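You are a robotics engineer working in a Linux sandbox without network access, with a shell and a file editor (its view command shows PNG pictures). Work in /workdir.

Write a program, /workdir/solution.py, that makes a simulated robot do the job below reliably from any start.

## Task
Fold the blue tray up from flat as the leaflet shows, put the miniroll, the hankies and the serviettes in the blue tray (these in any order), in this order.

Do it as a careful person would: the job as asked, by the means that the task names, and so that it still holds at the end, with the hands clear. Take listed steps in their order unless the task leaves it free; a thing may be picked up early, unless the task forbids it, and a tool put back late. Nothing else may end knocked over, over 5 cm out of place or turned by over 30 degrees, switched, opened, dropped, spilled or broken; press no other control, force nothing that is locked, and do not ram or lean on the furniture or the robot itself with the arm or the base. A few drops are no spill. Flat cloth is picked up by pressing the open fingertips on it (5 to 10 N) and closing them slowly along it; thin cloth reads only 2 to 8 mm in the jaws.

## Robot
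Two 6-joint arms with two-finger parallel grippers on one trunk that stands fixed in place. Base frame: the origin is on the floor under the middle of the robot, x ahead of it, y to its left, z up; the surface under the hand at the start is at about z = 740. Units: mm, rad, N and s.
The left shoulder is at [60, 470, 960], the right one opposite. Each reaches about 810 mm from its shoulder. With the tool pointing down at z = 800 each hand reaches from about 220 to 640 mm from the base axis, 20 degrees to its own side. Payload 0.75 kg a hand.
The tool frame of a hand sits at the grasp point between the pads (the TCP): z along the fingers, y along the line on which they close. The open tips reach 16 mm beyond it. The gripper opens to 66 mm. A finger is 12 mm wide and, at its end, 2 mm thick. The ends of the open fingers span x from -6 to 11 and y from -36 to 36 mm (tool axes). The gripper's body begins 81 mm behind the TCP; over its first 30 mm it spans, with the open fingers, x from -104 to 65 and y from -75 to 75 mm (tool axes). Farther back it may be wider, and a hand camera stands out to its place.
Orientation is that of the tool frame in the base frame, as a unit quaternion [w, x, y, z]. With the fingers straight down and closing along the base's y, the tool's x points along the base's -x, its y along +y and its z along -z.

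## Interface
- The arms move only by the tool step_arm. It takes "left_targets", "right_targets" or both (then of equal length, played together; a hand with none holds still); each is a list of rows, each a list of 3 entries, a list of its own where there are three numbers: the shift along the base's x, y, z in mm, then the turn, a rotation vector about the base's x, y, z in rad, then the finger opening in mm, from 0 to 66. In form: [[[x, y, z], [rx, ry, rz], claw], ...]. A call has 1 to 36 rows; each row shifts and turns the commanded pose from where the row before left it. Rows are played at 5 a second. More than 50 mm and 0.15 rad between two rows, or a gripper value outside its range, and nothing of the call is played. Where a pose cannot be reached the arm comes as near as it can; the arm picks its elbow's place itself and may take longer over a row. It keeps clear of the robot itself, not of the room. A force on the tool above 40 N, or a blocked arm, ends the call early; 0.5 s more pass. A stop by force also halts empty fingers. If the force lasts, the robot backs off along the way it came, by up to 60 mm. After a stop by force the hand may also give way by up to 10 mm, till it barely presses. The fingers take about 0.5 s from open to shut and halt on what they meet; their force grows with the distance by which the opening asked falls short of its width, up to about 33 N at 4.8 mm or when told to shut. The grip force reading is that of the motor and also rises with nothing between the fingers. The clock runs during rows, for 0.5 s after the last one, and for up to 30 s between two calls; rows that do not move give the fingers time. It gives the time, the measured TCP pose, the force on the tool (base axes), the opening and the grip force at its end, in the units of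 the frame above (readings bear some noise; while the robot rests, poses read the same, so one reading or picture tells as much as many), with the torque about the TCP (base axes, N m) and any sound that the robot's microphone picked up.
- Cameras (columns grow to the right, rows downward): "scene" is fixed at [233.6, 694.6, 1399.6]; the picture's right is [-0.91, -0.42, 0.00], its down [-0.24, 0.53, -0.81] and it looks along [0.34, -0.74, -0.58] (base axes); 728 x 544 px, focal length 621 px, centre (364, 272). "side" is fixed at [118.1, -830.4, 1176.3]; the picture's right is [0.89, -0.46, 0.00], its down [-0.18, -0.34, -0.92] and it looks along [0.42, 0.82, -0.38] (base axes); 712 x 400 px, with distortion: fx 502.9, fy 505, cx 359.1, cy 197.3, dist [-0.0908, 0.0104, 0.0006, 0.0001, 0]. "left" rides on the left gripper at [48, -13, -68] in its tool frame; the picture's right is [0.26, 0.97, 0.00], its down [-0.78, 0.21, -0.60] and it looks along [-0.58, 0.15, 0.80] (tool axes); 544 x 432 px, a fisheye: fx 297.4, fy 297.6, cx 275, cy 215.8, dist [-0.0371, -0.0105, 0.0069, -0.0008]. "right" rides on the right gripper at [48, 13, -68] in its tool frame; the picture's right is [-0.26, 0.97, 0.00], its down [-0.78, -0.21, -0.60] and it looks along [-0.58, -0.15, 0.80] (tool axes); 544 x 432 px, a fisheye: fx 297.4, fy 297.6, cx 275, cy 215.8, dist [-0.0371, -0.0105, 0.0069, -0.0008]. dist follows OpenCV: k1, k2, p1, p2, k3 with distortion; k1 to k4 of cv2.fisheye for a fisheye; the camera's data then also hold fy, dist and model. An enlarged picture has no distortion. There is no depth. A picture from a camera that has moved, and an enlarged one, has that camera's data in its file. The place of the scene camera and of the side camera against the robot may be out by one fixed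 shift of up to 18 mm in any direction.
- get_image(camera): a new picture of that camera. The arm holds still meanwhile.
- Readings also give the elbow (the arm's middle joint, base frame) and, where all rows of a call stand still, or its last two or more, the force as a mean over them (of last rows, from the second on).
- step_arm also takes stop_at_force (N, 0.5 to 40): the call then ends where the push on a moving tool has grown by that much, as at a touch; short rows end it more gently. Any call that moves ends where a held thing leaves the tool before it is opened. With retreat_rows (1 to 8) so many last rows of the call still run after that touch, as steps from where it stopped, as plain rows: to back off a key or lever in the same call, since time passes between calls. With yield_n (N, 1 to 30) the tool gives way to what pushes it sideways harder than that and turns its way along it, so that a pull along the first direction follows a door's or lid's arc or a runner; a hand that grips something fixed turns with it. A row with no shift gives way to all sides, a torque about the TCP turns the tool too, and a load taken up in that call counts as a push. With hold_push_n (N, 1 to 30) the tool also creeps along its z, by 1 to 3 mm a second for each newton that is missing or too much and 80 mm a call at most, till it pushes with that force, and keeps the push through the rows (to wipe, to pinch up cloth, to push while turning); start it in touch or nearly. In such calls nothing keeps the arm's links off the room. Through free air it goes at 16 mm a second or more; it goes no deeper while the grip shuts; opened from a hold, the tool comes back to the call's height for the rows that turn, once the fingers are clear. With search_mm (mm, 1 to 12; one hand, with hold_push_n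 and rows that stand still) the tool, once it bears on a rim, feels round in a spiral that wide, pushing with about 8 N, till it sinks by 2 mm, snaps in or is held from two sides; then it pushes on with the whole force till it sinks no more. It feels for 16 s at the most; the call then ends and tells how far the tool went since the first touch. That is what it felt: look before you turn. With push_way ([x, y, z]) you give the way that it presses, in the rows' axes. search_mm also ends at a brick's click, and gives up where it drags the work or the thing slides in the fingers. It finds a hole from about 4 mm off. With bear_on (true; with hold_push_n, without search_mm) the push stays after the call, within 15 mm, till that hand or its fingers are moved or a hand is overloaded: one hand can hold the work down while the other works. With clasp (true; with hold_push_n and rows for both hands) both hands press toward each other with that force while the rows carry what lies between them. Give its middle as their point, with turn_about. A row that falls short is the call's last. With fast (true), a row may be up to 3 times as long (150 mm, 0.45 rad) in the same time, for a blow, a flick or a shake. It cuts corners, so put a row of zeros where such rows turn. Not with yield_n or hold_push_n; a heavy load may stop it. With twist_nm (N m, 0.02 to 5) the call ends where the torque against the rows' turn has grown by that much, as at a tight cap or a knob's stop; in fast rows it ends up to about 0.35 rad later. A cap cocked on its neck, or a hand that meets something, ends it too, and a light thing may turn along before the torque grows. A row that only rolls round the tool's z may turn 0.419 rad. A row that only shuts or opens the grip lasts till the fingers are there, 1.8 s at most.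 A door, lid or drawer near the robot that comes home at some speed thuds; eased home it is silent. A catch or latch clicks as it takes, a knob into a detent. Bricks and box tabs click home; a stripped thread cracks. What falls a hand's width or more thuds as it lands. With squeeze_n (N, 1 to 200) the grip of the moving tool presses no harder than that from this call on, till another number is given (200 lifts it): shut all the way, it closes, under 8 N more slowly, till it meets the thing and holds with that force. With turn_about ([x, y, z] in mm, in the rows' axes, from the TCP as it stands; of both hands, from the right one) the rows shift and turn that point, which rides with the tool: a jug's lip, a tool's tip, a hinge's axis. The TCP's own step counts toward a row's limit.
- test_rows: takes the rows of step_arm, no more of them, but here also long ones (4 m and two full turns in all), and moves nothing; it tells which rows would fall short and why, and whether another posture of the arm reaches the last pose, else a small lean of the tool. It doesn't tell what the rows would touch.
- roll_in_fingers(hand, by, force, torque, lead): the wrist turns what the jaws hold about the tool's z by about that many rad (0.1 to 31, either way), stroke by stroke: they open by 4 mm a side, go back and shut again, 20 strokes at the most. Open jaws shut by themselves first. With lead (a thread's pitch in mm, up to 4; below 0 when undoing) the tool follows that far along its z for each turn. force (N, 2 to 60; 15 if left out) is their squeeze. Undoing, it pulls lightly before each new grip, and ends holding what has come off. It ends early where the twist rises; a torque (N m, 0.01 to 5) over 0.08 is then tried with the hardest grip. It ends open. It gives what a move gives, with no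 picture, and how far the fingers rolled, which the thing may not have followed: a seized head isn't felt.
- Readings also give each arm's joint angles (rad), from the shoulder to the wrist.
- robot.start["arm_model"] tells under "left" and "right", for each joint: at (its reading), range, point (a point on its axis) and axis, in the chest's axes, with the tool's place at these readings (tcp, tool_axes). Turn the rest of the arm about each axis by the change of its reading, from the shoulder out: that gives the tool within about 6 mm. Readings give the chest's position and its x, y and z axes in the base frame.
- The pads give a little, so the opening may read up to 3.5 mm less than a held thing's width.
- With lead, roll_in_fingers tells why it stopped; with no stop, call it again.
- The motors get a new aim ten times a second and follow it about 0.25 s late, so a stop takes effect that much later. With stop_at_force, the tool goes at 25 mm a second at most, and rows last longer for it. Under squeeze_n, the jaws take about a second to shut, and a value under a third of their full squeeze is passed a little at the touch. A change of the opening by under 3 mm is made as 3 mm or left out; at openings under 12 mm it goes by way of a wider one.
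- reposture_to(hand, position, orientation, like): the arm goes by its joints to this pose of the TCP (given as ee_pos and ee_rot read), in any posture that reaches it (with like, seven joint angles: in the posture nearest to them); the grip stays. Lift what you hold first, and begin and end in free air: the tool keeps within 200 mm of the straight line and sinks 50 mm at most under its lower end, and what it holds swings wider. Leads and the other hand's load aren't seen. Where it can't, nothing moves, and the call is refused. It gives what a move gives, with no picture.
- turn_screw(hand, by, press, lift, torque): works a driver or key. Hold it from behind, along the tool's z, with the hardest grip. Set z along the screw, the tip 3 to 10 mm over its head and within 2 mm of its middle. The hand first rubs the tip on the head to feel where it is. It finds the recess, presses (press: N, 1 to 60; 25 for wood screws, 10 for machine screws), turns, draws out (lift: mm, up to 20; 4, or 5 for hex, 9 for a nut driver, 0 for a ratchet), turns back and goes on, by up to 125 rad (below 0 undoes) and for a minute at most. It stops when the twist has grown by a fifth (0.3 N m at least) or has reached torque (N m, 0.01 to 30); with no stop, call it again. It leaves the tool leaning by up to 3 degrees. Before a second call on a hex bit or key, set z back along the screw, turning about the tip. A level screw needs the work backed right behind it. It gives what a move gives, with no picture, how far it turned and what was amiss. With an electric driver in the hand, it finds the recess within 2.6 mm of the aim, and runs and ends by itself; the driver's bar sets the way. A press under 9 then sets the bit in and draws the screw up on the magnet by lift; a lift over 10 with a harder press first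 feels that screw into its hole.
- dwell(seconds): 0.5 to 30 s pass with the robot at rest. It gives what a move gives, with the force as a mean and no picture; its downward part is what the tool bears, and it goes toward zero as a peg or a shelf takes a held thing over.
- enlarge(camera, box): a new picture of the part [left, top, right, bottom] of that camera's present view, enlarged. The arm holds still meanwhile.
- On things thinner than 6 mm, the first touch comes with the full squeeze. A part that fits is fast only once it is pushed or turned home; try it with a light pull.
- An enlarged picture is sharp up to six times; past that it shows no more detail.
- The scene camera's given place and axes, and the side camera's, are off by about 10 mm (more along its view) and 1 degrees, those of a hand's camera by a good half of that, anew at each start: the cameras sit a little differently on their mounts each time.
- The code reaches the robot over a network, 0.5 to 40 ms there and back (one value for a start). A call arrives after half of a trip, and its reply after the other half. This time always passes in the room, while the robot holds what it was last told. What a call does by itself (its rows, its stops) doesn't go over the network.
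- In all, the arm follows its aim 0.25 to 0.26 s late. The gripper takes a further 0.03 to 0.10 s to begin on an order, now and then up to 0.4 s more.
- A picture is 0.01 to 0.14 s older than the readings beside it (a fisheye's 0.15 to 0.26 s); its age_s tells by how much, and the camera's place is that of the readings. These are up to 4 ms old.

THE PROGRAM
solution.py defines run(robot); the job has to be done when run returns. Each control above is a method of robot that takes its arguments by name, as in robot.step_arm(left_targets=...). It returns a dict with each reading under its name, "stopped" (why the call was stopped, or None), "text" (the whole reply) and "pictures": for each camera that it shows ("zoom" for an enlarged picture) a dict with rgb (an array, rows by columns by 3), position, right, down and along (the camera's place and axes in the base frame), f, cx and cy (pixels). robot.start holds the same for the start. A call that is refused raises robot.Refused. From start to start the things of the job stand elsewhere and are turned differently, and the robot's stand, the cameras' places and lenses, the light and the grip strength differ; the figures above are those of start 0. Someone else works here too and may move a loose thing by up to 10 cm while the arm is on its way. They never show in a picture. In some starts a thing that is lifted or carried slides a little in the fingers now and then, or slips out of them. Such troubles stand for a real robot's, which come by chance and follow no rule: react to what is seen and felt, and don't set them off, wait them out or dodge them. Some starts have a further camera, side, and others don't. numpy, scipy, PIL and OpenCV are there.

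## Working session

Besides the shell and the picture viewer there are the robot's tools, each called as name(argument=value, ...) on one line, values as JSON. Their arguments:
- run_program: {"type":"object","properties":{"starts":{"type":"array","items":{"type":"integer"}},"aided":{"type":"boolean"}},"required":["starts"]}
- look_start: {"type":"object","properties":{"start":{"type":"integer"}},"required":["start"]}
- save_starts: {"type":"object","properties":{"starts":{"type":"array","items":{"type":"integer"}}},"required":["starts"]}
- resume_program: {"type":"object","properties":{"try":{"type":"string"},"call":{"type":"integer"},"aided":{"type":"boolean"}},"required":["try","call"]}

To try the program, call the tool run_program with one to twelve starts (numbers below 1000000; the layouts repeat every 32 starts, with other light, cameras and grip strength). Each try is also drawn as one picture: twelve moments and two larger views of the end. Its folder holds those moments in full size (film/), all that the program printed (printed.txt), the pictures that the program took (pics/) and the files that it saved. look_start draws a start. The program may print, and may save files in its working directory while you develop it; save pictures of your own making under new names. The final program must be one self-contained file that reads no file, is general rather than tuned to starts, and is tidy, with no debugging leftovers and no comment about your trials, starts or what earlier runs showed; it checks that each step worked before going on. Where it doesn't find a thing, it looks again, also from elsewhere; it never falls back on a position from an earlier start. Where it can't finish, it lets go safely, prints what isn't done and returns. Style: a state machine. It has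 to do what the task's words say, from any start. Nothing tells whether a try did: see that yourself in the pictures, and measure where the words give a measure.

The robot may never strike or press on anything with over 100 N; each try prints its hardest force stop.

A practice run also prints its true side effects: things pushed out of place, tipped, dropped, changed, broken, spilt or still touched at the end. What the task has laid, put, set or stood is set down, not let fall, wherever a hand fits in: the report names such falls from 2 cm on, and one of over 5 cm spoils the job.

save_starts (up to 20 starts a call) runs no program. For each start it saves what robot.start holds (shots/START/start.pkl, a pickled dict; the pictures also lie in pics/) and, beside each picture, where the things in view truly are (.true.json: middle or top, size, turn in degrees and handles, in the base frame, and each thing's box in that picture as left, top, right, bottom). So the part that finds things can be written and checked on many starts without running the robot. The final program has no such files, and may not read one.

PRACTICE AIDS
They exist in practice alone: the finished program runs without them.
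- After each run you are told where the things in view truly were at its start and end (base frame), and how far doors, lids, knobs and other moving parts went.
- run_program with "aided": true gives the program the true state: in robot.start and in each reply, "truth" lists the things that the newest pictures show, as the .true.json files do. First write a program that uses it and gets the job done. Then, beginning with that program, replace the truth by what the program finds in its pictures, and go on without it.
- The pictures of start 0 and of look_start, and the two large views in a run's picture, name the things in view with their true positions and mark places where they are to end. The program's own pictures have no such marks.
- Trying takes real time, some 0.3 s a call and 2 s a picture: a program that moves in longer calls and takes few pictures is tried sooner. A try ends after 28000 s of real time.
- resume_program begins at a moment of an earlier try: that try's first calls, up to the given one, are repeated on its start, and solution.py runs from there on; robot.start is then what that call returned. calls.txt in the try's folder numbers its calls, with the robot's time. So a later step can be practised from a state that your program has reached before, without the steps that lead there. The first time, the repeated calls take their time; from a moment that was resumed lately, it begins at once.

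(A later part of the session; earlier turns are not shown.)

```bash
cd /workdir; cat dev/b.sh dev/g.sh; cat dev/wrap.py 2>/dev/null || ls dev; cat runs/055_start51/log.txt | cut -c1-200 | head -60; ls runs/055_start51 runs/055_start51/pics | head -80
```

```text
#!/bin/bash
# b.sh final | b.sh [STOP_AT lambda] [checkpoint file]
cd /workdir; cat src/*.py > solution.py
if [ "$1" != final ]; then
  cat dev/wrap.py >> solution.py
  [ -n "$1" ] && echo "STOP_AT = lambda job, name, spy: $1" >> solution.py
  [ -n "$2" ] && echo "RESUME = '$(cat $2)'" >> solution.py
  [ -n "$3" ] && echo "PATCH = '''$3'''" >> solution.py
fi
python3 -c "import ast;ast.parse(open('solution.py').read())" && wc -l solution.py
#!/bin/bash
# g.sh FROM TO RUN[_startN]: compact log between call numbers
f=$(ls -d /workdir/runs/${3:-}* | tail -1); awk -v a=${1:-0} -v b=${2:-9999} '{n=($1 ~ /^[0-9]+$/)?$1+0:n} n>=a && n<=b' $f/log.txt | sed -E 's/ +/ /g; s/\[ /[/g; s/ \(the readings are.*//; s/the force on the tool passed its limit at//' | cut -c1-${W:-190}


# ======== development wrapper
import pickle, base64, traceback, time as _time, sys as _sys
np.set_printoptions(precision=1, suppress=True, linewidth=250, floatmode='fixed', sign=' ')
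RESUME = None
STOP_AT = None
PATCH = ''
_NAMES = {('wall', -1): 'front wall', ('wall', 1): 'back wall'}
for _sy, _s in ((1, 'left'), (-1, 'right')):
    _NAMES |= {('ear', -1, _sy): _s + ' front ear', ('ear', 1, _sy): _s + ' back ear', ('outer', _sy): _s + ' outer wall', ('top', _sy): _s + ' wall top', ('inner', _sy): _s + ' inner wall'}
class Spy:
    def __init__(s, robot):
        s.r = robot; s.start = robot.start; s.Refused = robot.Refused; s.n = 0; s.T = {}; s.t = 0; s.job = None; s.fresh = set(); s.f = open('log.txt', 'w', buffering=1); s.note(robot.start); s.npic = 0; s.g = open('moves.pkl', 'wb')
    def log(s, *a): print(*a, file=s.f)
    def note(s, r):
        s.t = r.get('t', s.t); s.fresh = set()
        for t in r.get('truth') or []: s.T[t['name']] = t; s.fresh.add(t['name'])
        extra = [l for l in r.get('text', '').split('\n') if l and not l.startswith(('left_', 'right_', 't:', 'chest', 'left joints', 'right joints', 'stops so far'))]
        if extra and 'left_ee_pos' in r and s.n: s.log('     !!', ' | '.join(extra)[:300])
        return r
    def step_arm(s, **k):
        s.n += 1; r = s.r.step_arm(**k)
        pickle.dump((s.n, k, {a: b for a, b in r.items() if a != 'pictures'}, {h: (m.q, m.offset, m.heading, m.push, m.sent, m.tip) for h, m in s.job.arms.items()}), s.g); s.g.flush()
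        return s.note(r)
    def dwell(s, **k): s.n += 1; return s.note(s.r.dwell(**k))
    def get_image(s, **k): s.n += 1; s.npic += 1; return s.note(s.r.get_image(**k))
    def angles(s, belief=None):
        o = ''
        for h, n in _NAMES.items():
            t = s.T.get('blue tray ' + n); a = t['now'] if t else 0; b = belief[h] if belief else 0
            if abs(a) > 1.5 or abs(b) > 1.5: o += ' ' + ''.join(x[0] for x in n.split()) + '=%.0f' % a + ('/%.0f' % b if belief else '')
        return o
def run(robot):
    import types; m = types.ModuleType('solmod'); m.__dict__.update(globals()); _sys.modules['solmod'] = m
    for c in list(globals().values()):
        if isinstance(c, type) and c.__module__ == __name__: c.__module__ = 'solmod'
    spy = Spy(robot)
    if RESUME:
        job = Job.__new__(Job); spy.n, spy.T, d = pickle.loads(base64.b64decode(RESUME)); job.__dict__ = d
        job.robot = job.hands.body.robot = spy; job.hands.go = job.hands.body.go; job.survey = job.decide; job.hands.body.take(robot.start) if 'left_ee_pos' in robot.start else 0
    else: job = Job(spy)
    exec(PATCH); spy.job = job; body = job.hands.body; go0 = body.go; w0 = _time.time()
    def go(paths, *a, **k):
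        try: go0(paths, *a, **k)
        finally:
            f = _sys._getframe(1)
            while f.f_code.co_name in ('<lambda>', 'follow', 'carry'): f = f.f_back
            A = job.tray.axes; o = '   %3d t%.0f %s' % (spy.n, spy.t, f.f_code.co_name)
            for h in paths:
                m = job.arms[h]; o += ' %s%s lag%s r%.1f F%s q%.1f w%.1f' % (h[0], job.tray.local(m.where()), m.lag() @ A, deg(norm(turn_of(m.axes() @ m.R.T))), np.round(m.force @ A).astype(int), (m.torque @ np.cross(Z, -A @ job.step.outward) if f.f_code.co_name == 'crease' else norm(m.torque)), m.width) + (' p%.0f' % norm(m.push) if norm(m.push) else '')
            spy.log(o + (spy.angles() if f.f_code.co_name in ('crease', 'raise_wall', 'fold_ear', 'close_end') else ''))
    job.hands.go = go
    def report():
        t = spy.T.get('blue tray'); s = job.tray.state; o = '  SEE tray %s' % (s[:3] * [1, 1, 57.3])
        if t: o += ' err %s' % np.r_[s[:2] - t['centre'][:2], wrapped(deg(s[2]) - t['yaw'] - 90, 180)]
        o += spy.angles(job.tray)
        if job.pictures: o += ' agree %s' % [tuple(map(int, job.tray.agreement([p]))) for p in job.pictures[:3]]
        for k in job.things:
            t = spy.T.get(k.name); o += ' | %s%s' % (k.name[0], '' if k.known else '?') + ('%s' % np.round(k.state[:2] - t['centre'][:2]).astype(int) if t else '%s' % np.round(k.state[:2])) + ('' if k.size == k.rests[0] else 'R')
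        spy.log(o)
    look0 = job.look; nlook = [0]
    def look(*a, **k):
        before = job.tray.state.copy(); th = [(t.state.copy(), t.size, t.known) for t in job.things]
        try: look0(*a, **k)
        finally:
            report(); pickle.dump((before, a, k, job.tray.state.copy(), dict(spy.T), [(p.data, p.camera, p.q) for p in job.pictures], th), open('look_%03d.pkl' % spy.n, 'wb'))
    job.look = look
    enter0 = job.enter
    def enter(state):
        name = state.__name__; st = job.step
        spy.log('%d t%.0f w%.0f STATE %s' % (spy.n, spy.t, _time.time() - w0, name), (st.kind, st.part, st.hand) if st and name == 'approach' else '', job.goal * [1, 1, 57.3] if name == 'drag' else '', job.thing.name if name == 'fetch' else '')
        if name == 'decide':
            d = {k: v for k, v in job.__dict__.items() if k not in ('robot', 'look', 'enter', 'survey')}; d['pictures'] = []; d['step'] = Step(st.kind, st.part, st.hand) if st else None
            body.robot = None; job.hands.go = None
            open('ck_%03d.txt' % spy.n, 'w').write(base64.b64encode(pickle.dumps((spy.n, spy.T, d))).decode()); body.robot = spy; job.hands.go = go
        if STOP_AT and STOP_AT(job, name, spy): raise GiveUp('development stop')
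        nxt = enter0(state)
        if name == 'survey':
            report()
            for h, m in job.arms.items(): spy.log('  cal', h, deg(m.offset), job.cameras[h].error[:3])
            spy.log('  edge', job.table and job.table.edge)
        if name == 'fetch': report()
        return nxt
    job.enter = enter
    try: job.run()
    except Exception: spy.log(traceback.format_exc()); print(traceback.format_exc()[-900:])
    print('t', spy.t, 'calls', spy.n, 'pics', spy.npic, {k: v for k, v in job.tries.items() if v > 1})
0 t0 w0 STATE survey   
     1 t2 travel l[ 280.6  328.8  277.8] lag[ 0.6 -1.2 -2.2] r0.4 F[ 5 -4  2] q0.2 w65.9 r[ 281.7 -328.8  278.2] lag[ 1.7  1.2 -1.8] r0.3 F[ 5  3  3] q0.2 w65.9
     5 t6 survey l[ 104.8  135.7  197.8] lag[ 0.7 -1.0 -2.2] r0.5 F[ 0  8 -1] q0.1 w65.9 r[-141.1 -100.3  199.2] lag[-2.0  0.7 -0.8] r0.3 F[-10   0  -2] q0.2 w65.9
     8 t8 survey l[ 159.6  159.4  138.0] lag[ 0.2 -0.3 -2.0] r0.3 F[ 1  1  1] q0.2 w65.9 r[-166.8 -154.2  139.0] lag[-3.5  1.5 -1.0] r0.3 F[ 2  0  3] q0.2 w65.9
    11 t11 survey l[  92.8   89.3  149.3] lag[-0.3 -0.4 -0.7] r0.2 F[ 1 -9 -1] q0.2 w65.9 r[-92.6 -91.4 150.4] lag[-0.9 -0.5  0.4] r0.1 F[10 -1 -1] q0.2 w65.9
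    14 t14 survey l[ 113.0  181.4  148.6] lag[ 0.6  0.5 -1.4] r0.2 F[-1  8  0] q0.2 w65.9 r[-185.1 -107.4  150.1] lag[-1.6  0.7  0.1] r0.4 F[-10   0  -1] q0.2 w65.9
    17 t16 survey l[  61.4  138.2  169.7] lag[-0.5  1.1 -0.3] r0.2 F[  1 -10   0] q0.2 w65.9 r[-140.7  -58.6  169.8] lag[-2.1  0.1 -0.2] r0.4 F[11 -2  0] q0.2 w65.9
    20 t18 survey l[  49.1  115.7  149.8] lag[-0.0  1.4 -0.2] r0.2 F[ 2 -9 -1] q0.2 w65.9 r[-116.9  -44.9  149.6] lag[-1.5  1.6 -0.4] r0.4 F[10 -2 -2] q0.2 w65.9
    23 t21 survey l[ 102.6  100.6  135.6] lag[ 0.2  1.3  0.6] r0.3 F[ 0 -9 -1] q0.2 w65.9 r[-101.1 -100.5  134.4] lag[ 0.6 -0.4 -0.6] r0.5 F[10  0 -2] q0.2 w65.9
  SEE tray [ 420.5   26.8   45.7] err [ 8.5 -1.2  0.7] | h?[-470  383] | s?[-377  310] | m?[-384 -271]
  cal left [-0.3  0.2 -0.7  0.6 -1.6 -1.5] [ 1.5  0.8 -2.1]
  cal right [ 0.6 -0.3  0.4 -1.1 -3.4  2.4] [-3.4  1.2 -2.7]
  edge None
25 t21 w44 STATE survey   
    26 t26 travel l[ 288.9  282.1  260.0] lag[ 0.9 -0.1  0.0] r0.1 F[-5  5 -4] q0.2 w65.9 r[-330.6 -318.4  258.3] lag[-3.5  0.4 -1.7] r0.6 F[ 0  2 -4] q0.2 w65.9
    30 t29 survey l[ 102.2  137.7  200.6] lag[-2.1  1.2  0.6] r0.3 F[ 0  6  0] q0.1 w65.9 r[-138.4 -100.0  200.7] lag[ 0.8  0.7  0.7] r0.3 F[-9  1 -2] q0.2 w65.9
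    33 t31 survey l[ 158.8  159.8  140.3] lag[-0.9  0.3  0.3] r0.2 F[ 1 -1  2] q0.2 w65.9 r[-165.1 -154.6  140.4] lag[-1.5  0.8  0.4] r0.3 F[ 1  0  2] q0.2 w65.9
    36 t35 survey l[  92.9   89.5  149.3] lag[-0.2 -0.0 -0.7] r0.1 F[ 0 -9 -1] q0.2 w65.9 r[-91.0 -91.7 152.2] lag[ 0.9 -0.9  2.2] r0.3 F[ 9 -1 -1] q0.2 w65.9
    39 t37 survey l[ 112.1  180.3  149.5] lag[-0.5 -0.4 -0.5] r0.1 F[-1  9 -1] q0.3 w65.9 r[-182.8 -109.9  149.1] lag[ 0.8 -2.0 -0.9] r0.2 F[-9  0 -1] q0.2 w65.9
    42 t39 survey l[  60.7  137.6  168.5] lag[-1.3  0.5 -1.5] r0.3 F[ 1 -9 -1] q0.2 w65.9 r[-136.8  -58.2  171.5] lag[ 1.8  0.3  1.5] r0.2 F[11 -2 -1] q0.2 w65.9
    45 t42 survey l[  48.8  114.6  150.8] lag[-0.5  0.4  0.8] r0.4 F[ 1 -7  0] q0.2 w65.9 r[-114.3  -45.5  149.6] lag[ 1.1  0.7 -0.4] r0.2 F[11 -2 -2] q0.2 w65.9
    48 t44 survey l[ 102.3   99.9  133.3] lag[-0.2  0.7 -1.7] r0.3 F[ 1 -9 -3] q0.1 w65.9 r[-101.3 -101.5  135.7] lag[ 0.5 -1.6  0.7] r0.3 F[10 -1 -1] q0.2 w65.9
  SEE tray [ 421.0   26.9   45.8] err [ 9.0 -1.1  0.7] | h?[-470  383] | s?[-377  310] | m?[-384 -271]
  cal left [-0.4  0.3 -0.6  0.6 -1.7 -1.4] [ 1.6  0.9 -2.1]
  cal right [ 0.5 -0.2  0.2 -1.1 -3.4  2.3] [-3.6  1.3 -2.7]
  edge None
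50 t44 w89 STATE survey   
    51 t48 travel l[ 114.5  170.8  240.1] lag[-2.3 -0.2  0.1] r0.2 F[ 0  5 -1] q0.1 w65.9 r[-212.6 -150.5  242.0] lag[ 0.1 -0.5  2.0] r0.4 F[ 0  0 -5] q0.2 w65.9
    55 t52 survey l[ 104.1  137.2  198.3] lag[ 0.4  0.2 -1.7] r0.3 F[ 0  1  2] q0.1 w65.9 r[-137.9 -101.7  198.7] lag[ 0.9 -0.3 -1.3] r0.2 F[-7  0  0] q0.3 w65.9
    58 t54 survey l[ 159.7  160.3  138.1] lag[ 0.8  0.1 -1.9] r0.2 F[ 0  0  2] q0.1 w65.9 r[-162.8 -156.5  137.8] lag[ 0.0 -0.3 -2.2] r0.2 F[ 1  0  2] q0.2 w65.9
    61 t57 survey l[  94.1   89.6  149.5] lag[ 1.4 -0.4 -0.5] r0.4 F[ 1 -9 -1] q0.2 w65.9 r[-92.9 -91.0 148.5] lag[-1.5  0.2 -1.5] r0.3 F[11 -1 -3] q0.2 w65.9
    64 t60 survey l[ 112.5  180.3  148.6] lag[ 0.8 -0.9 -1.4] r0.3 F[-2  8 -2] q0.2 w65.9 r[-183.9 -107.8  150.2] lag[-0.8  1.0  0.2] r0.1 F[-9  0 -1] q0.2 w65.9
    67 t62 survey l[  60.0  138.4  167.9] lag[-1.4  1.1 -2.1] r0.2 F[ 2 -9 -1] q0.2 w65.9 r[-139.5  -57.7  168.5] lag[-1.1  1.4 -1.5] r0.2 F[12 -2 -1] q0.2 w65.9
    70 t64 survey l[  48.6  114.9  150.1] lag[-0.2  0.4  0.1] r0.6 F[ 1 -7 -1] q0.3 w65.9 r[-114.9  -47.1  150.6] lag[ 0.4 -0.3  0.6] r0.6 F[ 9 -2 -1] q0.2 w65.9
    73 t67 survey l[ 102.9   99.5  135.5] lag[ 0.9 -0.2  0.5] r0.1 F[ 1 -9 -1] q0.3 w65.9 r[-101.9  -99.9  133.9] lag[-0.5  0.5 -1.1] r0.5 F[10 -1 -1] q0.2 w65.9
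  SEE tray [ 419.1   27.4   45.7] err [ 7.1 -0.6  0.7] | h?[-470  383] | s?[-377  310] | m?[-384 -271]
  cal left [-0.3 -0.0 -0.3  0.7 -1.7 -1.4] [ 1.7  0.6 -2.0]
  cal right [ 0.8 -0.3  0.4 -1.1 -3.3  2.6] [-3.3  1.2 -3.3]
  edge None
75 t67 w138 STATE survey   
    76 t72 travel l[ 205.1  422.7  251.0] lag[-0.4 -0.3  1.0] r0.1 F[ 3 -6  0] q0.2 w65.9 r[-467.4 -233.5  245.9] lag[-0.4  0.3 -4.1] r0.4 F[ 6 -4  1] q0.2 w65.9
    80 t75 survey l[ 102.1  136.6  200.2] lag[-2.7  0.4  0.2] r0.1 F[-1  8 -2] q0.1 w65.9 r[-138.1  -99.4  201.1] lag[ 1.4  0.9  1.1] r0.4 F[-8  0 -2] q0.1 w65.9
    83 t77 survey l[ 161.2  159.3  139.1] lag[ 1.1  0.3 -0.9] r0.2 F[ 0  0  2] q0.2 w65.9 r[-162.7 -154.0  140.6] lag[ 1.4  0.9  0.6] r0.3 F[ 1  0  2] q0.2 w65.9
    86 t80 survey l[  93.6   91.0  149.5] lag[ 0.1  1.8 -0.5] r0.1 F[ 1 -8 -2] q0.2 w65.9 r[-92.1 -90.1 152.5] lag[ 0.1  0.4  2.5] r0.3 F[ 8  0 -1] q0.2 w65.9
    89 t83 survey l[ 114.2  181.2  149.1] lag[ 1.0  0.8 -0.9] r0.2 F[ 0  8  0] q0.1 w65.9 r[-183.0 -107.3  151.7] lag[ 1.0 -0.0  1.7] r0.3 F[-8  0  0] q0.2 w65.9
    92 t85 survey l[  61.6  136.5  168.5] lag[-0.9 -0.4 -1.5] r0.3 F[  0 -10  -1] q0.2 w65.9 r[-139.1  -57.0  172.4] lag[-0.3  1.1  2.4] r0.3 F[11 -2 -1] q0.2 w65.9
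    95 t88 survey l[  50.8  114.4  151.0] lag[ 1.1  0.4  1.0] r0.4 F[ 2 -8  0] q0.2 w65.9 r[-113.6  -46.0  153.8] lag[ 2.0 -0.1  3.8] r0.4 F[ 8 -1  0] q0.2 w65.9
    98 t90 survey l[ 103.4   99.5  135.4] lag[ 0.6  0.7  0.4] r0.2 F[  0 -10  -2] q0.2 w65.9 r[-101.6 -100.1  137.9] lag[ 0.5 -0.5  2.9] r0.3 F[ 6  1 -3] q0.2 w65.9
  SEE tray [ 418.9   27.2   45.7] err [ 6.9 -0.8  0.6] | h?[-470  383] | s?[-377  310] | m?[-384 -271]
  cal left [-0.2  0.0 -0.3  0.7 -1.7 -1.4] [ 1.5  0.6 -1.9]
  cal right [ 0.8 -0.4  0.5 -1.1 -3.4  2.6] [-3.5  1.4 -3.2]
  edge None
100 t90 w186 STATE survey   
   101 t91 open_hands l[  77.9   95.9  136.7] lag[-0.0 -1.2  1.7] r0.7 F[ 0 -8 -2] q0.2 w65.9 r[-127.0  -99.9  139.1] lag[-1.0  2.4  4.1] r0.4 F[ 0  0 -2] q0.2 w65.9
runs/055_start51:
calls.txt
film
film.png
log.txt
moves.pkl
pics
printed.txt
solution.py

runs/055_start51/pics:
000_left.json
000_left.png
000_right.json
000_right.png
000_scene.json
000_scene.png
000_side.json
000_side.png
002_scene.json
002_scene.png
003_left.json
003_left.png
004_right.json
004_right.png
006_left.json
006_left.png
007_right.json
007_right.png
010_left.json
010_left.png
011_right.json
011_right.png
013_left.json
013_left.png
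014_right.json
014_right.png
017_left.json
017_left.png
018_right.json
018_right.png
020_left.json
020_left.png
021_right.json
021_right.png
023_left.json
023_left.png
024_right.json
024_right.png
027_left.json
027_left.png
028_right.json
028_right.png
031_scene.json
031_scene.png
032_left.json
032_left.png
033_right.json
033_right.png
035_left.json
035_left.png
036_right.json
036_right.png
039_left.json
039_left.png
040_right.json
040_right.png
042_left.json
042_left.png
043_right.json
043_right.png
046_left.json
046_left.png
047_right.json
047_right.png
049_left.json
049_left.png
050_right.json
050_right.png
052_left.json
```

```bash
cd /workdir; W=210 dev/g.sh 130 300 055_start66 | grep -v '^ *[0-9]* *step' | head -120
```

```text
 130 t174 travel r[-29.0 -59.1 135.1] lag[-1.0 0.9 0.1] r0.3 F[-6 -5 0] q0.2 w23.8 l[102.4 70.3 133.8] lag[-0.1 1.1 -1.2] r0.3 F[-11 10 0] q0.2 w66.1
 SEE tray [394.3 -23.8 7.9] err [2.3 0.2 0.9] fw=12/11 bw=12/15 liw=14/13 riw=15/14 agree [(94, 0), (62, 0), (46, 0)] | h[7 0] | s[6 0] | m[1 3]
 134 t175 press r[-28.9 -60.1 31.6] lag[-0.9 -0.1 1.4] r0.2 F[1 1 3] q0.2 w23.8
 135 t178 press r[-28.2 -60.5 2.9] lag[-0.2 -0.5 3.6] r0.1 F[-8 -6 27] q0.1 w23.5 p8
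 136 t179 descend l[138.0 70.1 29.9] lag[1.7 2.1 0.1] r0.7 F[1 -1 3] q0.2 w66.1
 137 t180 descend l[133.7 71.0 8.6] lag[-2.6 3.0 -4.2] r0.8 F[-9 9 3] q0.2 w66.1
137 t180 w379 STATE raise_wall 
 138 t181 raise_wall l[135.8 67.1 5.9] lag[-0.4 -0.9 1.1] r0.3 F[-2 2 3] q0.2 w66.1 fw=12 bw=12 liw=14 riw=15
 139 t185 raise_wall l[103.9 68.1 43.1] lag[4.6 0.1 2.6] r1.2 F[14 -11 -5] q0.2 w66.1 p2 fw=50 bw=12 liw=14 riw=15
 140 t188 raise_wall l[26.9 65.1 39.5] lag[-5.7 -2.9 1.2] r1.0 F[10 -10 0] q0.2 w66.1 p5 fw=135 bw=12 liw=14 riw=15
 141 t189 raise_wall l[23.8 65.2 35.9] lag[-0.7 -2.8 3.7] r0.8 F[11 -12 5] q0.2 w66.1 p8 fw=141 bw=12 lfe=-11 liw=14 rfe=-11 riw=15
 143 t200 raise_wall l[84.6 65.9 58.4] lag[0.5 -2.1 2.8] r0.7 F[-6 7 1] q0.2 w66.1 fw=84 bw=12 lfe=-4 liw=14 rfe=-4 riw=15
143 t200 w419 STATE check 
 144 t201 rise l[51.8 64.9 137.8] lag[0.7 -3.1 2.8] r0.6 F[2 -2 -5] q0.1 w66.1
 SEE tray [391.7 -21.1 9.6] err [1.7 -0.1 0.6] fw=84/11 bw=12/83 lfe=-4/-1 lbe=-0/-5 liw=14/13 rfe=-4/1 rbe=0/-5 riw=15/14 agree [(73, 0), (50, 0), (8, 0)] | h[7 0] | s[6 0] | m[1 3]
147 t201 w426 STATE judge 
147 t201 w426 STATE decide 
147 t201 w426 STATE approach ('wall', ('wall', 1), 'left') 
 148 t203 travel l[54.8 65.7 137.5] lag[1.7 -2.3 2.5] r0.7 F[8 -11 -2] q0.2 w66.1
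 149 t204 descend l[86.6 67.2 73.9] lag[0.5 -0.8 1.4] r0.3 F[1 -1 3] q0.2 w66.1
 150 t205 descend l[84.7 67.0 56.0] lag[-1.3 -1.0 0.6] r0.3 F[0 0 3] q0.2 w66.1
150 t205 w433 STATE raise_wall 
 151 t206 raise_wall l[86.0 67.1 47.5] lag[-0.1 -0.9 0.1] r0.4 F[2 -1 2] q0.2 w66.1 fw=84 bw=12 lfe=-4 liw=14 rfe=-4 riw=15
 152 t207 raise_wall l[75.5 67.4 49.8] lag[-0.1 -0.6 -0.8] r0.3 F[8 -9 -4] q0.2 w66.1 fw=84 bw=12 lfe=-4 liw=14 rfe=-4 riw=15
 153 t209 raise_wall l[30.2 69.1 36.3] lag[-2.5 1.1 -2.0] r0.9 F[10 -8 -1] q0.1 w66.1 p5 fw=138 bw=12 lfe=-7 liw=14 rfe=-7 riw=15
 154 t211 raise_wall l[25.9 69.5 30.5] lag[2.9 1.5 0.6] r0.6 F[8 -4 18] q0.5 w66.1 p9 fw=146 bw=12 lfe=-23 liw=14 rfe=-23 riw=15
 156 t221 raise_wall l[83.4 67.0 55.0] lag[-0.8 -1.0 -0.6] r0.2 F[-5 7 1] q0.2 w66.1 fw=94 bw=12 lfe=-38 liw=14 rfe=-38 riw=15
156 t221 w465 STATE check 
 157 t223 rise l[50.4 68.1 134.9] lag[-0.7 0.1 -0.1] r0.6 F[1 0 -5] q0.2 w66.1
 SEE tray [391.8 -20.6 9.7] err [1.8 -0.6 0.7] fw=94/11 bw=12/92 lfe=-38/-1 lbe=-0/-37 liw=14/13 rfe=-38/1 rbe=0/-25 riw=15/14 agree [(75, 4), (45, 1), (8, 0)] | h[7 0] | s[6 0] | m[1 3]
160 t223 w471 STATE judge 
160 t223 w471 STATE decide 
160 t223 w471 STATE approach ('wall', ('wall', -1), 'right') 
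 161 t226 rise r[-27.3 -62.1 135.1] lag[0.8 -0.6 0.1] r0.3 F[0 0 -5] q0.2 w23.8
 162 t227 travel l[25.5 56.8 135.9] lag[-2.5 -3.2 0.9] r0.8 F[7 -9 -2] q0.1 w23.5 r[-103.9 -68.5 133.9] lag[0.9 -0.5 -1.1] r0.2 F[6 6 -2] q0.2 w66.1
 SEE tray [392.4 -20.6 9.7] err [2.4 -0.6 0.7] fw=94/11 bw=12/92 lfe=-38/-1 lbe=-0/-38 liw=14/13 rfe=-38/1 rbe=0/-25 riw=15/14 agree [(72, 8), (32, 0), (48, 0)] | h[7 0] | s[6 0] | m[1 3]
 166 t229 press l[27.3 60.5 29.8] lag[-0.7 0.5 -0.5] r0.5 F[1 -1 2] q0.2 w23.5
 167 t231 press l[28.0 58.7 3.1] lag[0.0 -1.3 3.9] r0.4 F[-2 4 25] q0.3 w23.2 p8
 168 t232 descend r[-137.2 -68.9 27.4] lag[0.1 -0.9 0.4] r0.2 F[1 2 3] q0.1 w66.1
 169 t233 descend r[-137.4 -68.4 10.1] lag[-0.0 -0.4 0.1] r0.3 F[1 0 4] q0.2 w66.1
169 t233 w491 STATE raise_wall 
 170 t234 raise_wall r[-139.2 -71.5 0.8] lag[-1.9 -3.5 -1.2] r0.9 F[-5 -5 6] q0.3 w66.1 fw=90 bw=12 lfe=-38 liw=14 rfe=-38 riw=15
 171 t238 raise_wall r[-99.5 -68.9 40.1] lag[-0.2 -0.9 -0.4] r1.6 F[-13 -7 3] q0.2 w66.1 p2 fw=90 bw=55 lfe=-38 liw=14 rfe=-38 riw=15
 172 t241 raise_wall r[-28.1 -67.8 36.2] lag[4.5 0.2 -2.1] r1.4 F[-12 -3 8] q0.1 w66.1 p5 fw=90 bw=136 lfe=-38 lbe=-3 liw=14 rfe=-38 rbe=-3 riw=15
 173 t243 raise_wall r[-22.8 -67.8 30.0] lag[1.7 0.2 -2.2] r1.2 F[-11 -4 16] q0.5 w66.1 p8 fw=90 bw=146 lfe=-38 lbe=-22 liw=14 rfe=-38 rbe=-22 riw=15
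 175 t253 raise_wall r[-82.5 -68.1 55.2] lag[1.6 -0.1 -0.4] r0.2 F[7 5 -3] q0.2 w66.1 fw=90 bw=88 lfe=-38 lbe=-16 liw=14 rfe=-38 rbe=-16 riw=15
175 t253 w532 STATE check 
 176 t255 rise r[-50.5 -67.8 134.2] lag[0.6 0.2 -0.8] r0.5 F[0 1 -5] q0.2 w66.1
 SEE tray [394.5 -21.4 10.1] err [1.5 -0.4 1.1] fw=90/90 bw=88/90 lfe=-38/-16 lbe=-16/-38 liw=14/13 rfe=-38/-17 rbe=-16/-25 riw=15/14 agree [(78, 9), (2, 5), (28, 0)] | h[7 0] | s[6 0] | m[1 3]
179 t255 w539 STATE judge 
179 t255 w539 STATE decide 
179 t255 w540 STATE approach ('ear', ('ear', -1, -1), 'right') 
 180 t258 rise l[27.8 59.9 137.6] lag[0.7 0.1 2.6] r0.3 F[0 0 -4] q0.2 w23.5
 181 t259 travel l[-0.1 41.6 135.3] lag[-0.1 -0.4 0.3] r0.2 F[4 -10 -1] q0.2 w55.7 r[-74.9 -140.2 134.1] lag[1.9 -0.7 -0.9] r0.3 F[7 6 -2] q0.2 w43.5
 SEE tray [394.7 -21.3 10.0] err [1.7 -0.3 1.0] fw=90/89 bw=88/90 lfe=-38/-16 lbe=-16/-38 liw=14/13 rfe=-38/-17 rbe=-16/-27 riw=15/14 agree [(92, 14), (57, 1), (24, 1)] | h[7 0] | s[6 0] | m[1 3]
 185 t261 press l[0.4 42.2 29.9] lag[0.4 0.2 -1.1] r0.1 F[0 -2 2] q0.2 w55.7
 186 t263 press l[0.2 43.5 3.5] lag[0.2 1.5 3.4] r0.2 F[-5 9 25] q0.3 w55.4 p8
 187 t264 descend r[-76.0 -139.9 74.1] lag[0.8 -0.4 1.7] r0.2 F[2 1 4] q0.2 w43.5
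 188 t265 descend r[-76.7 -139.4 55.5] lag[0.1 0.0 0.1] r0.1 F[1 0 2] q0.2 w43.5
188 t265 w558 STATE fold_ear 
 189 t266 fold_ear r[-77.3 -138.9 46.7] lag[-0.5 0.5 -0.7] r0.3 F[1 1 3] q0.2 w43.5 fw=90 bw=88 lfe=-38 lbe=-16 liw=14 rfe=-38 rbe=-16 riw=15
 190 t267 fold_ear r[-74.9 -139.6 45.8] lag[-0.1 0.6 -1.4] r0.2 F[-7 -4 0] q0.2 w2.0 fw=90 bw=88 lfe=-38 lbe=-13 liw=14 rfe=-38 rbe=-16 riw=15
 191 t272 fold_ear r[-53.6 -73.4 47.2] lag[5.0 -3.3 -0.4] r4.2 F[6 5 -5] q0.6 w3.2 fw=90 bw=86 lfe=-38 lbe=155 liw=14 rfe=-38 rbe=-16 riw=15
 193 t280 fold_ear r[-31.3 -105.3 82.3] lag[0.6 -0.3 -0.7] r0.3 F[1 -1 -6] q0.2 w24.1 fw=90 bw=88 lfe=-38 lbe=90 liw=14 rfe=-38 rbe=-16 riw=15
193 t280 w585 STATE check 
 194 t282 rise r[-31.1 -105.4 134.1] lag[0.8 -0.4 -0.9] r0.4 F[1 0 -4] q0.3 w24.1
 SEE tray [394.8 -21.7 9.9] err [0.8 0.3 0.9] fw=90/90 bw=88/89 lfe=-38/-16 lbe=90/-38 liw=14/13 rfe=-38/90 rbe=-16/-29 row=0/2 riw=15/14 agree [(83, 7), (3, 0), (39, 0)] | h[7 0] | s[6 0] | m[1 3]
197 t282 w590 STATE judge 
197 t282 w590 STATE decide 
197 t282 w590 STATE approach ('ear', ('ear', 1, -1), 'right') 
 198 t286 travel r[84.0 -135.0 134.3] lag[-0.5 1.5 -0.7] r0.1 F[-7 -3 -1] q0.1 w42.9
 199 t288 descend r[83.7 -136.2 72.5] lag[-0.9 0.3 0.4] r0.2 F[2 1 3] q0.2 w42.9
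 200 t288 descend r[84.5 -136.0 55.1] lag[0.0 0.5 -0.1] r0.1 F[1 1 2] q0.2 w42.9
200 t288 w598 STATE fold_ear 
 201 t289 fold_ear r[84.1 -137.0 47.2] lag[-0.4 -0.4 0.0] r0.2 F[2 1 2] q0.2 w42.9 fw=90 bw=88 lfe=-38 lbe=90 liw=14 rfe=-38 rbe=-16 riw=15
 202 t290 fold_ear r[75.1 -141.6 44.8] lag[0.3 -1.3 -2.4] r0.1 F[10 4 0] q0.0 w2.0 fw=90 bw=88 lfe=-12 lbe=90 liw=14 rfe=-38 rbe=-16 riw=15
 203 t296 fold_ear r[57.8 -73.7 46.3] lag[-0.8 -3.7 -1.3] r2.6 F[-16 -11 4] q0.4 w2.6 fw=86 bw=88 lfe=159 lbe=90 liw=14 rfe=-38 rbe=-16 riw=15
 205 t304 fold_ear r[32.6 -105.1 83.9] lag[0.6 -0.1 0.9] r0.3 F[0 1 -4] q0.2 w24.1 fw=88 bw=88 lfe=92 lbe=90 liw=14 rfe=-38 rbe=-16 riw=15
205 t304 w618 STATE check 
 206 t306 rise r[32.5 -105.6 135.3] lag[0.6 -0.6 0.3] r0.2 F[1 0 -5] q0.2 w24.1
 SEE tray [395.0 -22.7 9.6] err [1.0 0.3 0.6] fw=88/90 bw=88/88 lfe=92/-16 lbe=90/-38 liw=14/13 rfe=-38/90 rbe=-16/87 riw=15/14 agree [(97, 1), (2, 0), (40, 0)] | h[7 0] | s[6 0] | m[1 3]
209 t306 w623 STATE judge 
209 t306 w623 STATE decide 
209 t306 w623 STATE approach ('ear', ('ear', 1, 1), 'left') 
 210 t308 rise l[0.8 43.7 134.6] lag[0.7 0.5 -0.4] r0.2 F[0 -1 -5] q0.2 w55.7
 211 t314 travel r[0.7 -42.6 135.4] lag[0.7 -0.6 0.4] r0.4 F[9 5 -2] q0.2 w56.0 l[91.2 132.6 135.2] lag[0.9 -0.9 0.2] r0.2 F[-8 9 -1] q0.2 w43.5
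 SEE tray [395.8 -23.4 9.4] err [1.8 -0.4 0.4] fw=88/89 bw=88/87 lfe=92/-16 lbe=90/-37 liw=14/13 rfe=-38/90 rbe=-16/87 riw=15/13 agree [(120, 0), (49, 1), (50, 0)] | h[7 0] | s[6 0] | m[1 3]
 215 t316 press r[-1.1 -42.3 30.4] lag[-1.1 -0.3 -0.6] r0.4 F[2 1 3] q0.2 w56.0
 216 t318 press r[0.1 -42.3 2.8] lag[0.1 -0.3 2.8] r0.3 F[-2 -4 28] q0.6 w55.7 p8
 217 t319 descend l[91.7 135.1 72.7] lag[1.4 1.6 1.3] r0.4 F[1 -2 3] q0.2 w43.5
 218 t320 descend l[91.2 134.0 54.2] lag[0.9 0.5 -0.2] r0.1 F[-1 -1 2] q0.2 w43.5
218 t320 w637 STATE fold_ear 
 219 t321 fold_ear l[91.0 134.1 46.0] lag[0.7 0.6 -0.5] r0.2 F[1 -1 3] q0.2 w43.5 fw=88 bw=88 lfe=92 lbe=90 liw=14 rfe=-38 rbe=-16 riw=15
 220 t323 fold_ear l[76.0 139.5 48.2] lag[1.3 -0.7 0.9] r0.2 F[8 -10 1] q0.2 w2.0 fw=89 bw=88 lfe=92 lbe=90 liw=14 rfe=-12 rbe=-16 riw=15
 221 t328 fold_ear l[57.1 71.8 48.6] lag[-1.5 1.7 1.1] r2.6 F[-9 15 5] q0.4 w2.3 fw=87 bw=88 lfe=92 lbe=90 liw=14 rfe=160 rbe=-16 riw=15
 223 t336 fold_ear l[31.0 103.5 84.3] lag[-0.9 -1.5 1.2] r0.4 F[2 -3 -5] q0.2 w24.1 fw=88 bw=88 lfe=92 lbe=90 liw=14 rfe=93 rbe=-16 riw=15
223 t336 w660 STATE check 
 224 t338 rise l[31.8 104.8 137.2] lag[-0.1 -0.2 2.2] r0.2 F[0 -1 -4] q0.2 w24.1
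 SEE tray [396.2 -21.6 9.7] err [1.2 0.4 0.7] fw=88/89 bw=88/87 lfe=92/-17 lbe=90/90 liw=14/13 rfe=93/90 rbe=-16/87 riw=15/14 agree [(95, 2), (39, 1), (0, 1)] | h[7 0] | s[6 0] | m[1 3]
227 t338 w664 STATE judge 
227 t338 w664 STATE decide 
227 t338 w665 STATE approach ('drag', None, None) 
 228 t341 rise r[0.7 -44.9 135.4] lag[1.3 -1.2 0.4] r0.5 F[1 -1 -4] q0.2 w56.0
 229 t344 travel r[0.2 -139.9 135.0] lag[0.2 0.1 0.0] r0.4 F[8 3 -2] q0.2 w0.0 l[-1.1 138.6 134.8] lag[-1.1 -1.4 -0.2] r0.4 F[4 -8 -1] q0.2 w0.0
 SEE tray [397.4 -20.9 9.6] err [1.4 0.1 0.6] fw=88/90 bw=88/88 lfe=92/-16 lbe=90/90 low=0/2 liw=14/13 rfe=93/90 rbe=-16/87 riw=15/13 agree [(114, 0), (33, 3), (25, 0)] | h[7 0] | s[6 0] | m[1 3]
 233 t346 press r[0.4 -140.1 30.2] lag[0.4 -0.1 0.2] r0.3 F[2 2 2] q0.2 w0.0 l[-0.5 140.6 30.8] lag[-0.5 0.6 0.8] r0.1 F[0 -2 2] q0.2 w0.0
 234 t348 press r[-0.3 -140.8 2.3] lag[-0.3 -0.8 3.3] r0.1 F[-9 -5 18] q0.1 w0.0 p2 l[0.3 140.9 3.1] lag[0.3 0.9 4.0] r0.2 F[-4 7 19] q0.3 w0.0 p2
234 t348 w676 STATE drag [390.0 -20.0 -5.0] 
 235 t350 drag r[-41.8 -138.2 2.6] lag[0.6 -4.9 1.2] r0.8 F[10 1 8] q0.1 w0.0 p6 l[27.2 135.4 3.3] lag[-0.9 -2.2 1.2] r1.0 F[-9 7 13] q0.1 w0.0 p5
 236 t353 rise l[-1.4 139.4 135.9] lag[-1.5 -2.4 0.9] r0.7 F[1 -1 -5] q0.2 w0.0 r[1.1 -140.4 134.1] lag[1.6 -0.7 -0.9] r0.4 F[0 0 -5] q0.2 w0.0
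 SEE tray [393.4 -24.2 -2.7] err [1.4 0.8 0.3] fw=88/90 bw=88/88 lfe=92/-16 lbe=90/90 low=-0/2 liw=14/13 rfe=93/90 rbe=-16/88 row=-0/2 riw=15/13 agree [(109, 0), (31, 5), (24, 0)] | h[7 0] | s[6 0] | m[1 3]
239 t353 w685 STATE decide 
239 t353 w685 STATE approach ('ear', ('ear', -1, 1), 'left') 
 240 t355 travel r[0.3 -41.4 133.8] lag[0.3 0.6 -1.2] r0.3 F[-5 -6 1] q0.2 w56.3 l[-77.3 139.5 135.9] lag[-0.7 -0.1 0.9] r0.3 F[6 -7 -3] q0.2 w44.1
 SEE tray [393.2 -24.3 -2.7] err [1.2 0.7 0.3] fw=88/90 bw=88/87 lfe=92/-16 lbe=90/90 low=-0/2 liw=14/13 rfe=93/90 rbe=-16/88 row=-0/2 riw=15/13 agree [(80, 1), (23, 3), (50, 0)] | h[7 0] | s[6 0] | m[1 3]
 244 t356 press r[-1.9 -41.2 31.7] lag[-1.9 0.8 0.7] r0.4 F[1 2 2] q0.2 w56.3
 245 t358 press r[-0.3 -42.1 3.1] lag[-0.3 -0.1 3.1] r0.2 F[-6 -7 24] q0.3 w56.3 p8
 246 t360 descend l[-75.2 139.7 73.1] lag[1.4 0.1 0.8] r0.4 F[1 -1 3] q0.2 w44.1
 247 t361 descend l[-76.8 140.4 55.2] lag[-0.2 0.8 -0.2] r0.2 F[2 -1 2] q0.2 w44.1
247 t361 w695 STATE fold_ear 
```

```bash
cd /workdir; W=210 dev/g.sh 247 400 055_start66 | head -90
```

```text
 247 t361 descend l[-76.8 140.4 55.2] lag[-0.2 0.8 -0.2] r0.2 F[2 -1 2] q0.2 w44.1
247 t361 w695 STATE fold_ear 
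 248 t361 fold_ear l[-76.3 139.8 46.7] lag[0.3 0.2 -0.7] r0.3 F[2 -1 2] q0.2 w44.1 fw=88 bw=88 lfe=92 lbe=90 liw=14 rfe=93 rbe=-16 riw=15
 249 t363 fold_ear l[-74.5 140.9 45.5] lag[0.3 0.7 -1.7] r0.2 F[-3 4 0] q0.2 w2.0 fw=88 bw=88 lfe=92 lbe=90 liw=14 rfe=93 rbe=-12 riw=15
 250 t368 fold_ear l[-55.3 69.7 47.0] lag[3.3 -0.3 -0.5] r3.5 F[9 -13 -8] q0.6 w3.2 fw=88 bw=85 lfe=92 lbe=90 liw=14 rfe=93 rbe=157 riw=15
 252 t376 fold_ear l[-31.2 105.3 82.2] lag[0.7 0.3 -0.8] r0.5 F[0 -1 -5] q0.2 w24.1 fw=88 bw=88 lfe=92 lbe=90 liw=14 rfe=93 rbe=91 riw=15
252 t376 w717 STATE check 
 253 t378 rise l[-31.7 104.7 134.9] lag[0.2 -0.3 -0.1] r0.5 F[1 -1 -5] q0.2 w24.1
 SEE tray [394.4 -22.6 -2.8] err [1.4 0.4 0.2] fw=88/90 bw=88/88 lfe=92/-1 lbe=90/90 low=0/2 liw=14/12 rfe=93/90 rbe=91/88 row=0/2 riw=15/13 agree [(67, 1), (20, 1), (0, 1)] | h[7 0] | s[6 0] | m[1 3]
256 t378 w723 STATE judge 
256 t378 w723 STATE decide 
256 t378 w723 STATE approach ('ear', ('ear', -1, 1), 'left') 
 257 t381 travel l[-66.5 140.9 133.4] lag[0.4 -0.1 -1.6] r0.3 F[7 -7 -1] q0.2 w42.3
 258 t383 descend l[-66.9 141.0 72.7] lag[0.1 -0.0 0.3] r0.2 F[1 -1 3] q0.1 w42.3
 259 t384 descend l[-66.8 141.4 55.6] lag[0.2 0.4 0.2] r0.2 F[2 -1 4] q0.2 w42.3
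259 t384 w729 STATE fold_ear 
 260 t384 fold_ear l[-66.6 141.7 47.0] lag[0.3 0.7 -0.4] r0.2 F[1 -1 3] q0.2 w42.3 fw=88 bw=88 lfe=92 lbe=90 liw=14 rfe=93 rbe=91 riw=15
 261 t385 fold_ear l[-67.7 141.4 45.6] lag[0.0 0.4 -1.8] r0.2 F[2 -2 0] q0.1 w0.0 fw=88 bw=88 lfe=92 lbe=90 liw=14 rfe=93 rbe=91 riw=15
 262 t390 fold_ear l[-55.8 70.7 47.8] lag[2.8 0.6 0.3] r0.3 F[8 -9 -3] q0.2 w0.0 fw=88 bw=77 lfe=92 lbe=90 liw=14 rfe=93 rbe=158 riw=15
 264 t399 fold_ear l[-31.4 104.7 84.0] lag[0.6 -0.3 1.0] r0.3 F[1 -1 -4] q0.1 w24.1 fw=88 bw=78 lfe=92 lbe=90 liw=14 rfe=93 rbe=94 riw=15
264 t399 w748 STATE check 
 265 t400 rise l[-32.8 105.1 135.6] lag[-0.9 0.1 0.6] r0.5 F[0 -1 -5] q0.2 w24.1
 SEE tray [394.4 -22.0 -2.8] err [0.4 1.0 0.2] fw=88/90 bw=78/87 lfe=92/40 lbe=90/90 low=0/2 liw=14/12 rfe=93/90 rbe=93/88 row=0/2 riw=15/13 agree [(66, 5), (25, 1), (0, 1)] | h[7 0] | s[6 0] | m[1 3]
268 t400 w753 STATE judge 
268 t400 w753 STATE decide 
268 t400 w753 STATE approach ('ear', ('ear', -1, 1), 'left') 
 269 t403 travel l[-44.2 131.7 134.5] lag[-0.8 -0.9 -0.5] r0.6 F[7 -8 -1] q0.2 w44.1
 270 t404 descend l[-43.6 132.3 73.0] lag[-0.2 -0.2 0.6] r0.5 F[1 -1 4] q0.2 w44.1
 271 t405 descend l[-43.0 132.2 55.8] lag[0.4 -0.4 0.4] r0.3 F[1 0 2] q0.2 w44.1
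271 t405 w759 STATE fold_ear 
 272 t406 fold_ear l[-43.5 132.6 47.5] lag[-0.1 -0.0 0.1] r0.1 F[1 -1 2] q0.2 w44.1 fw=88 bw=78 lfe=92 lbe=90 liw=14 rfe=93 rbe=93 riw=15
 273 t408 fold_ear l[-43.0 133.5 46.8] lag[1.2 0.9 -1.0] r0.2 F[5 -4 -1] q0.1 w0.0 fw=88 bw=78 lfe=92 lbe=90 liw=14 rfe=93 rbe=93 riw=15
 274 t412 fold_ear l[-56.3 71.6 47.1] lag[2.3 1.5 -0.4] r0.4 F[7 -10 -3] q0.1 w0.0 fw=88 bw=67 lfe=92 lbe=90 liw=14 rfe=93 rbe=147 riw=15
 276 t420 fold_ear l[-31.2 106.6 82.8] lag[0.8 1.6 -0.2] r0.2 F[0 -1 -6] q0.2 w24.1 fw=88 bw=77 lfe=92 lbe=90 liw=14 rfe=93 rbe=94 riw=15
276 t420 w779 STATE check 
 277 t422 rise l[-31.6 106.3 135.0] lag[0.3 1.3 -0.0] r0.3 F[0 -1 -4] q0.2 w24.1
 SEE tray [394.5 -21.8 -2.8] err [0.5 1.2 0.2] fw=88/90 bw=77/87 lfe=92/40 lbe=90/90 low=0/2 liw=14/13 rfe=93/90 rbe=93/88 row=0/2 riw=15/13 agree [(67, 3), (25, 1), (0, 1)] | h[7 0] | s[6 0] | m[1 3]
280 t422 w784 STATE judge 
280 t422 w784 STATE decide 
280 t422 w784 STATE approach ('ear', ('ear', -1, 1), 'left') 
 281 t424 travel l[-42.8 133.6 135.3] lag[0.6 1.1 0.3] r0.3 F[4 -4 -3] q0.2 w44.1
 282 t425 descend l[-42.3 134.0 72.9] lag[1.1 1.4 0.5] r0.3 F[1 -1 2] q0.2 w44.1
 283 t426 descend l[-43.0 134.1 54.8] lag[0.4 1.5 -0.6] r0.3 F[1 -1 2] q0.2 w44.1
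283 t426 w791 STATE fold_ear 
 284 t427 fold_ear l[-42.8 133.4 47.1] lag[0.6 0.8 -0.3] r0.2 F[1 -1 3] q0.2 w44.1 fw=88 bw=77 lfe=92 lbe=90 liw=14 rfe=93 rbe=93 riw=15
 285 t429 fold_ear l[-44.6 133.2 47.1] lag[-0.4 0.7 -0.7] r0.3 F[-1 1 -1] q0.2 w0.0 fw=88 bw=77 lfe=92 lbe=90 liw=14 rfe=93 rbe=93 riw=15
 286 t433 fold_ear l[-57.0 69.7 47.3] lag[1.6 -0.4 -0.2] r0.4 F[7 -10 -6] q0.1 w0.0 fw=88 bw=67 lfe=92 lbe=90 liw=14 rfe=93 rbe=150 riw=15
 288 t441 fold_ear l[-31.3 104.7 82.3] lag[0.6 -0.3 -0.7] r0.5 F[1 -1 -4] q0.2 w24.1 fw=88 bw=76 lfe=92 lbe=90 liw=14 rfe=93 rbe=94 riw=15
288 t441 w816 STATE check 
 289 t442 open_hands l[-31.4 104.9 83.2] lag[0.5 -0.1 0.2] r0.5 F[1 -1 -5] q0.2 w33.9 r[2.6 -43.7 3.4] lag[3.7 0.8 3.3] r0.7 F[-1 -2 6] q0.2 w65.8
 290 t444 rise l[-32.1 105.1 135.6] lag[-0.1 0.1 0.6] r0.4 F[1 -1 -4] q0.2 w33.9 r[3.5 -45.1 135.6] lag[2.0 -1.1 0.6] r0.5 F[1 1 -5] q0.2 w65.8
```

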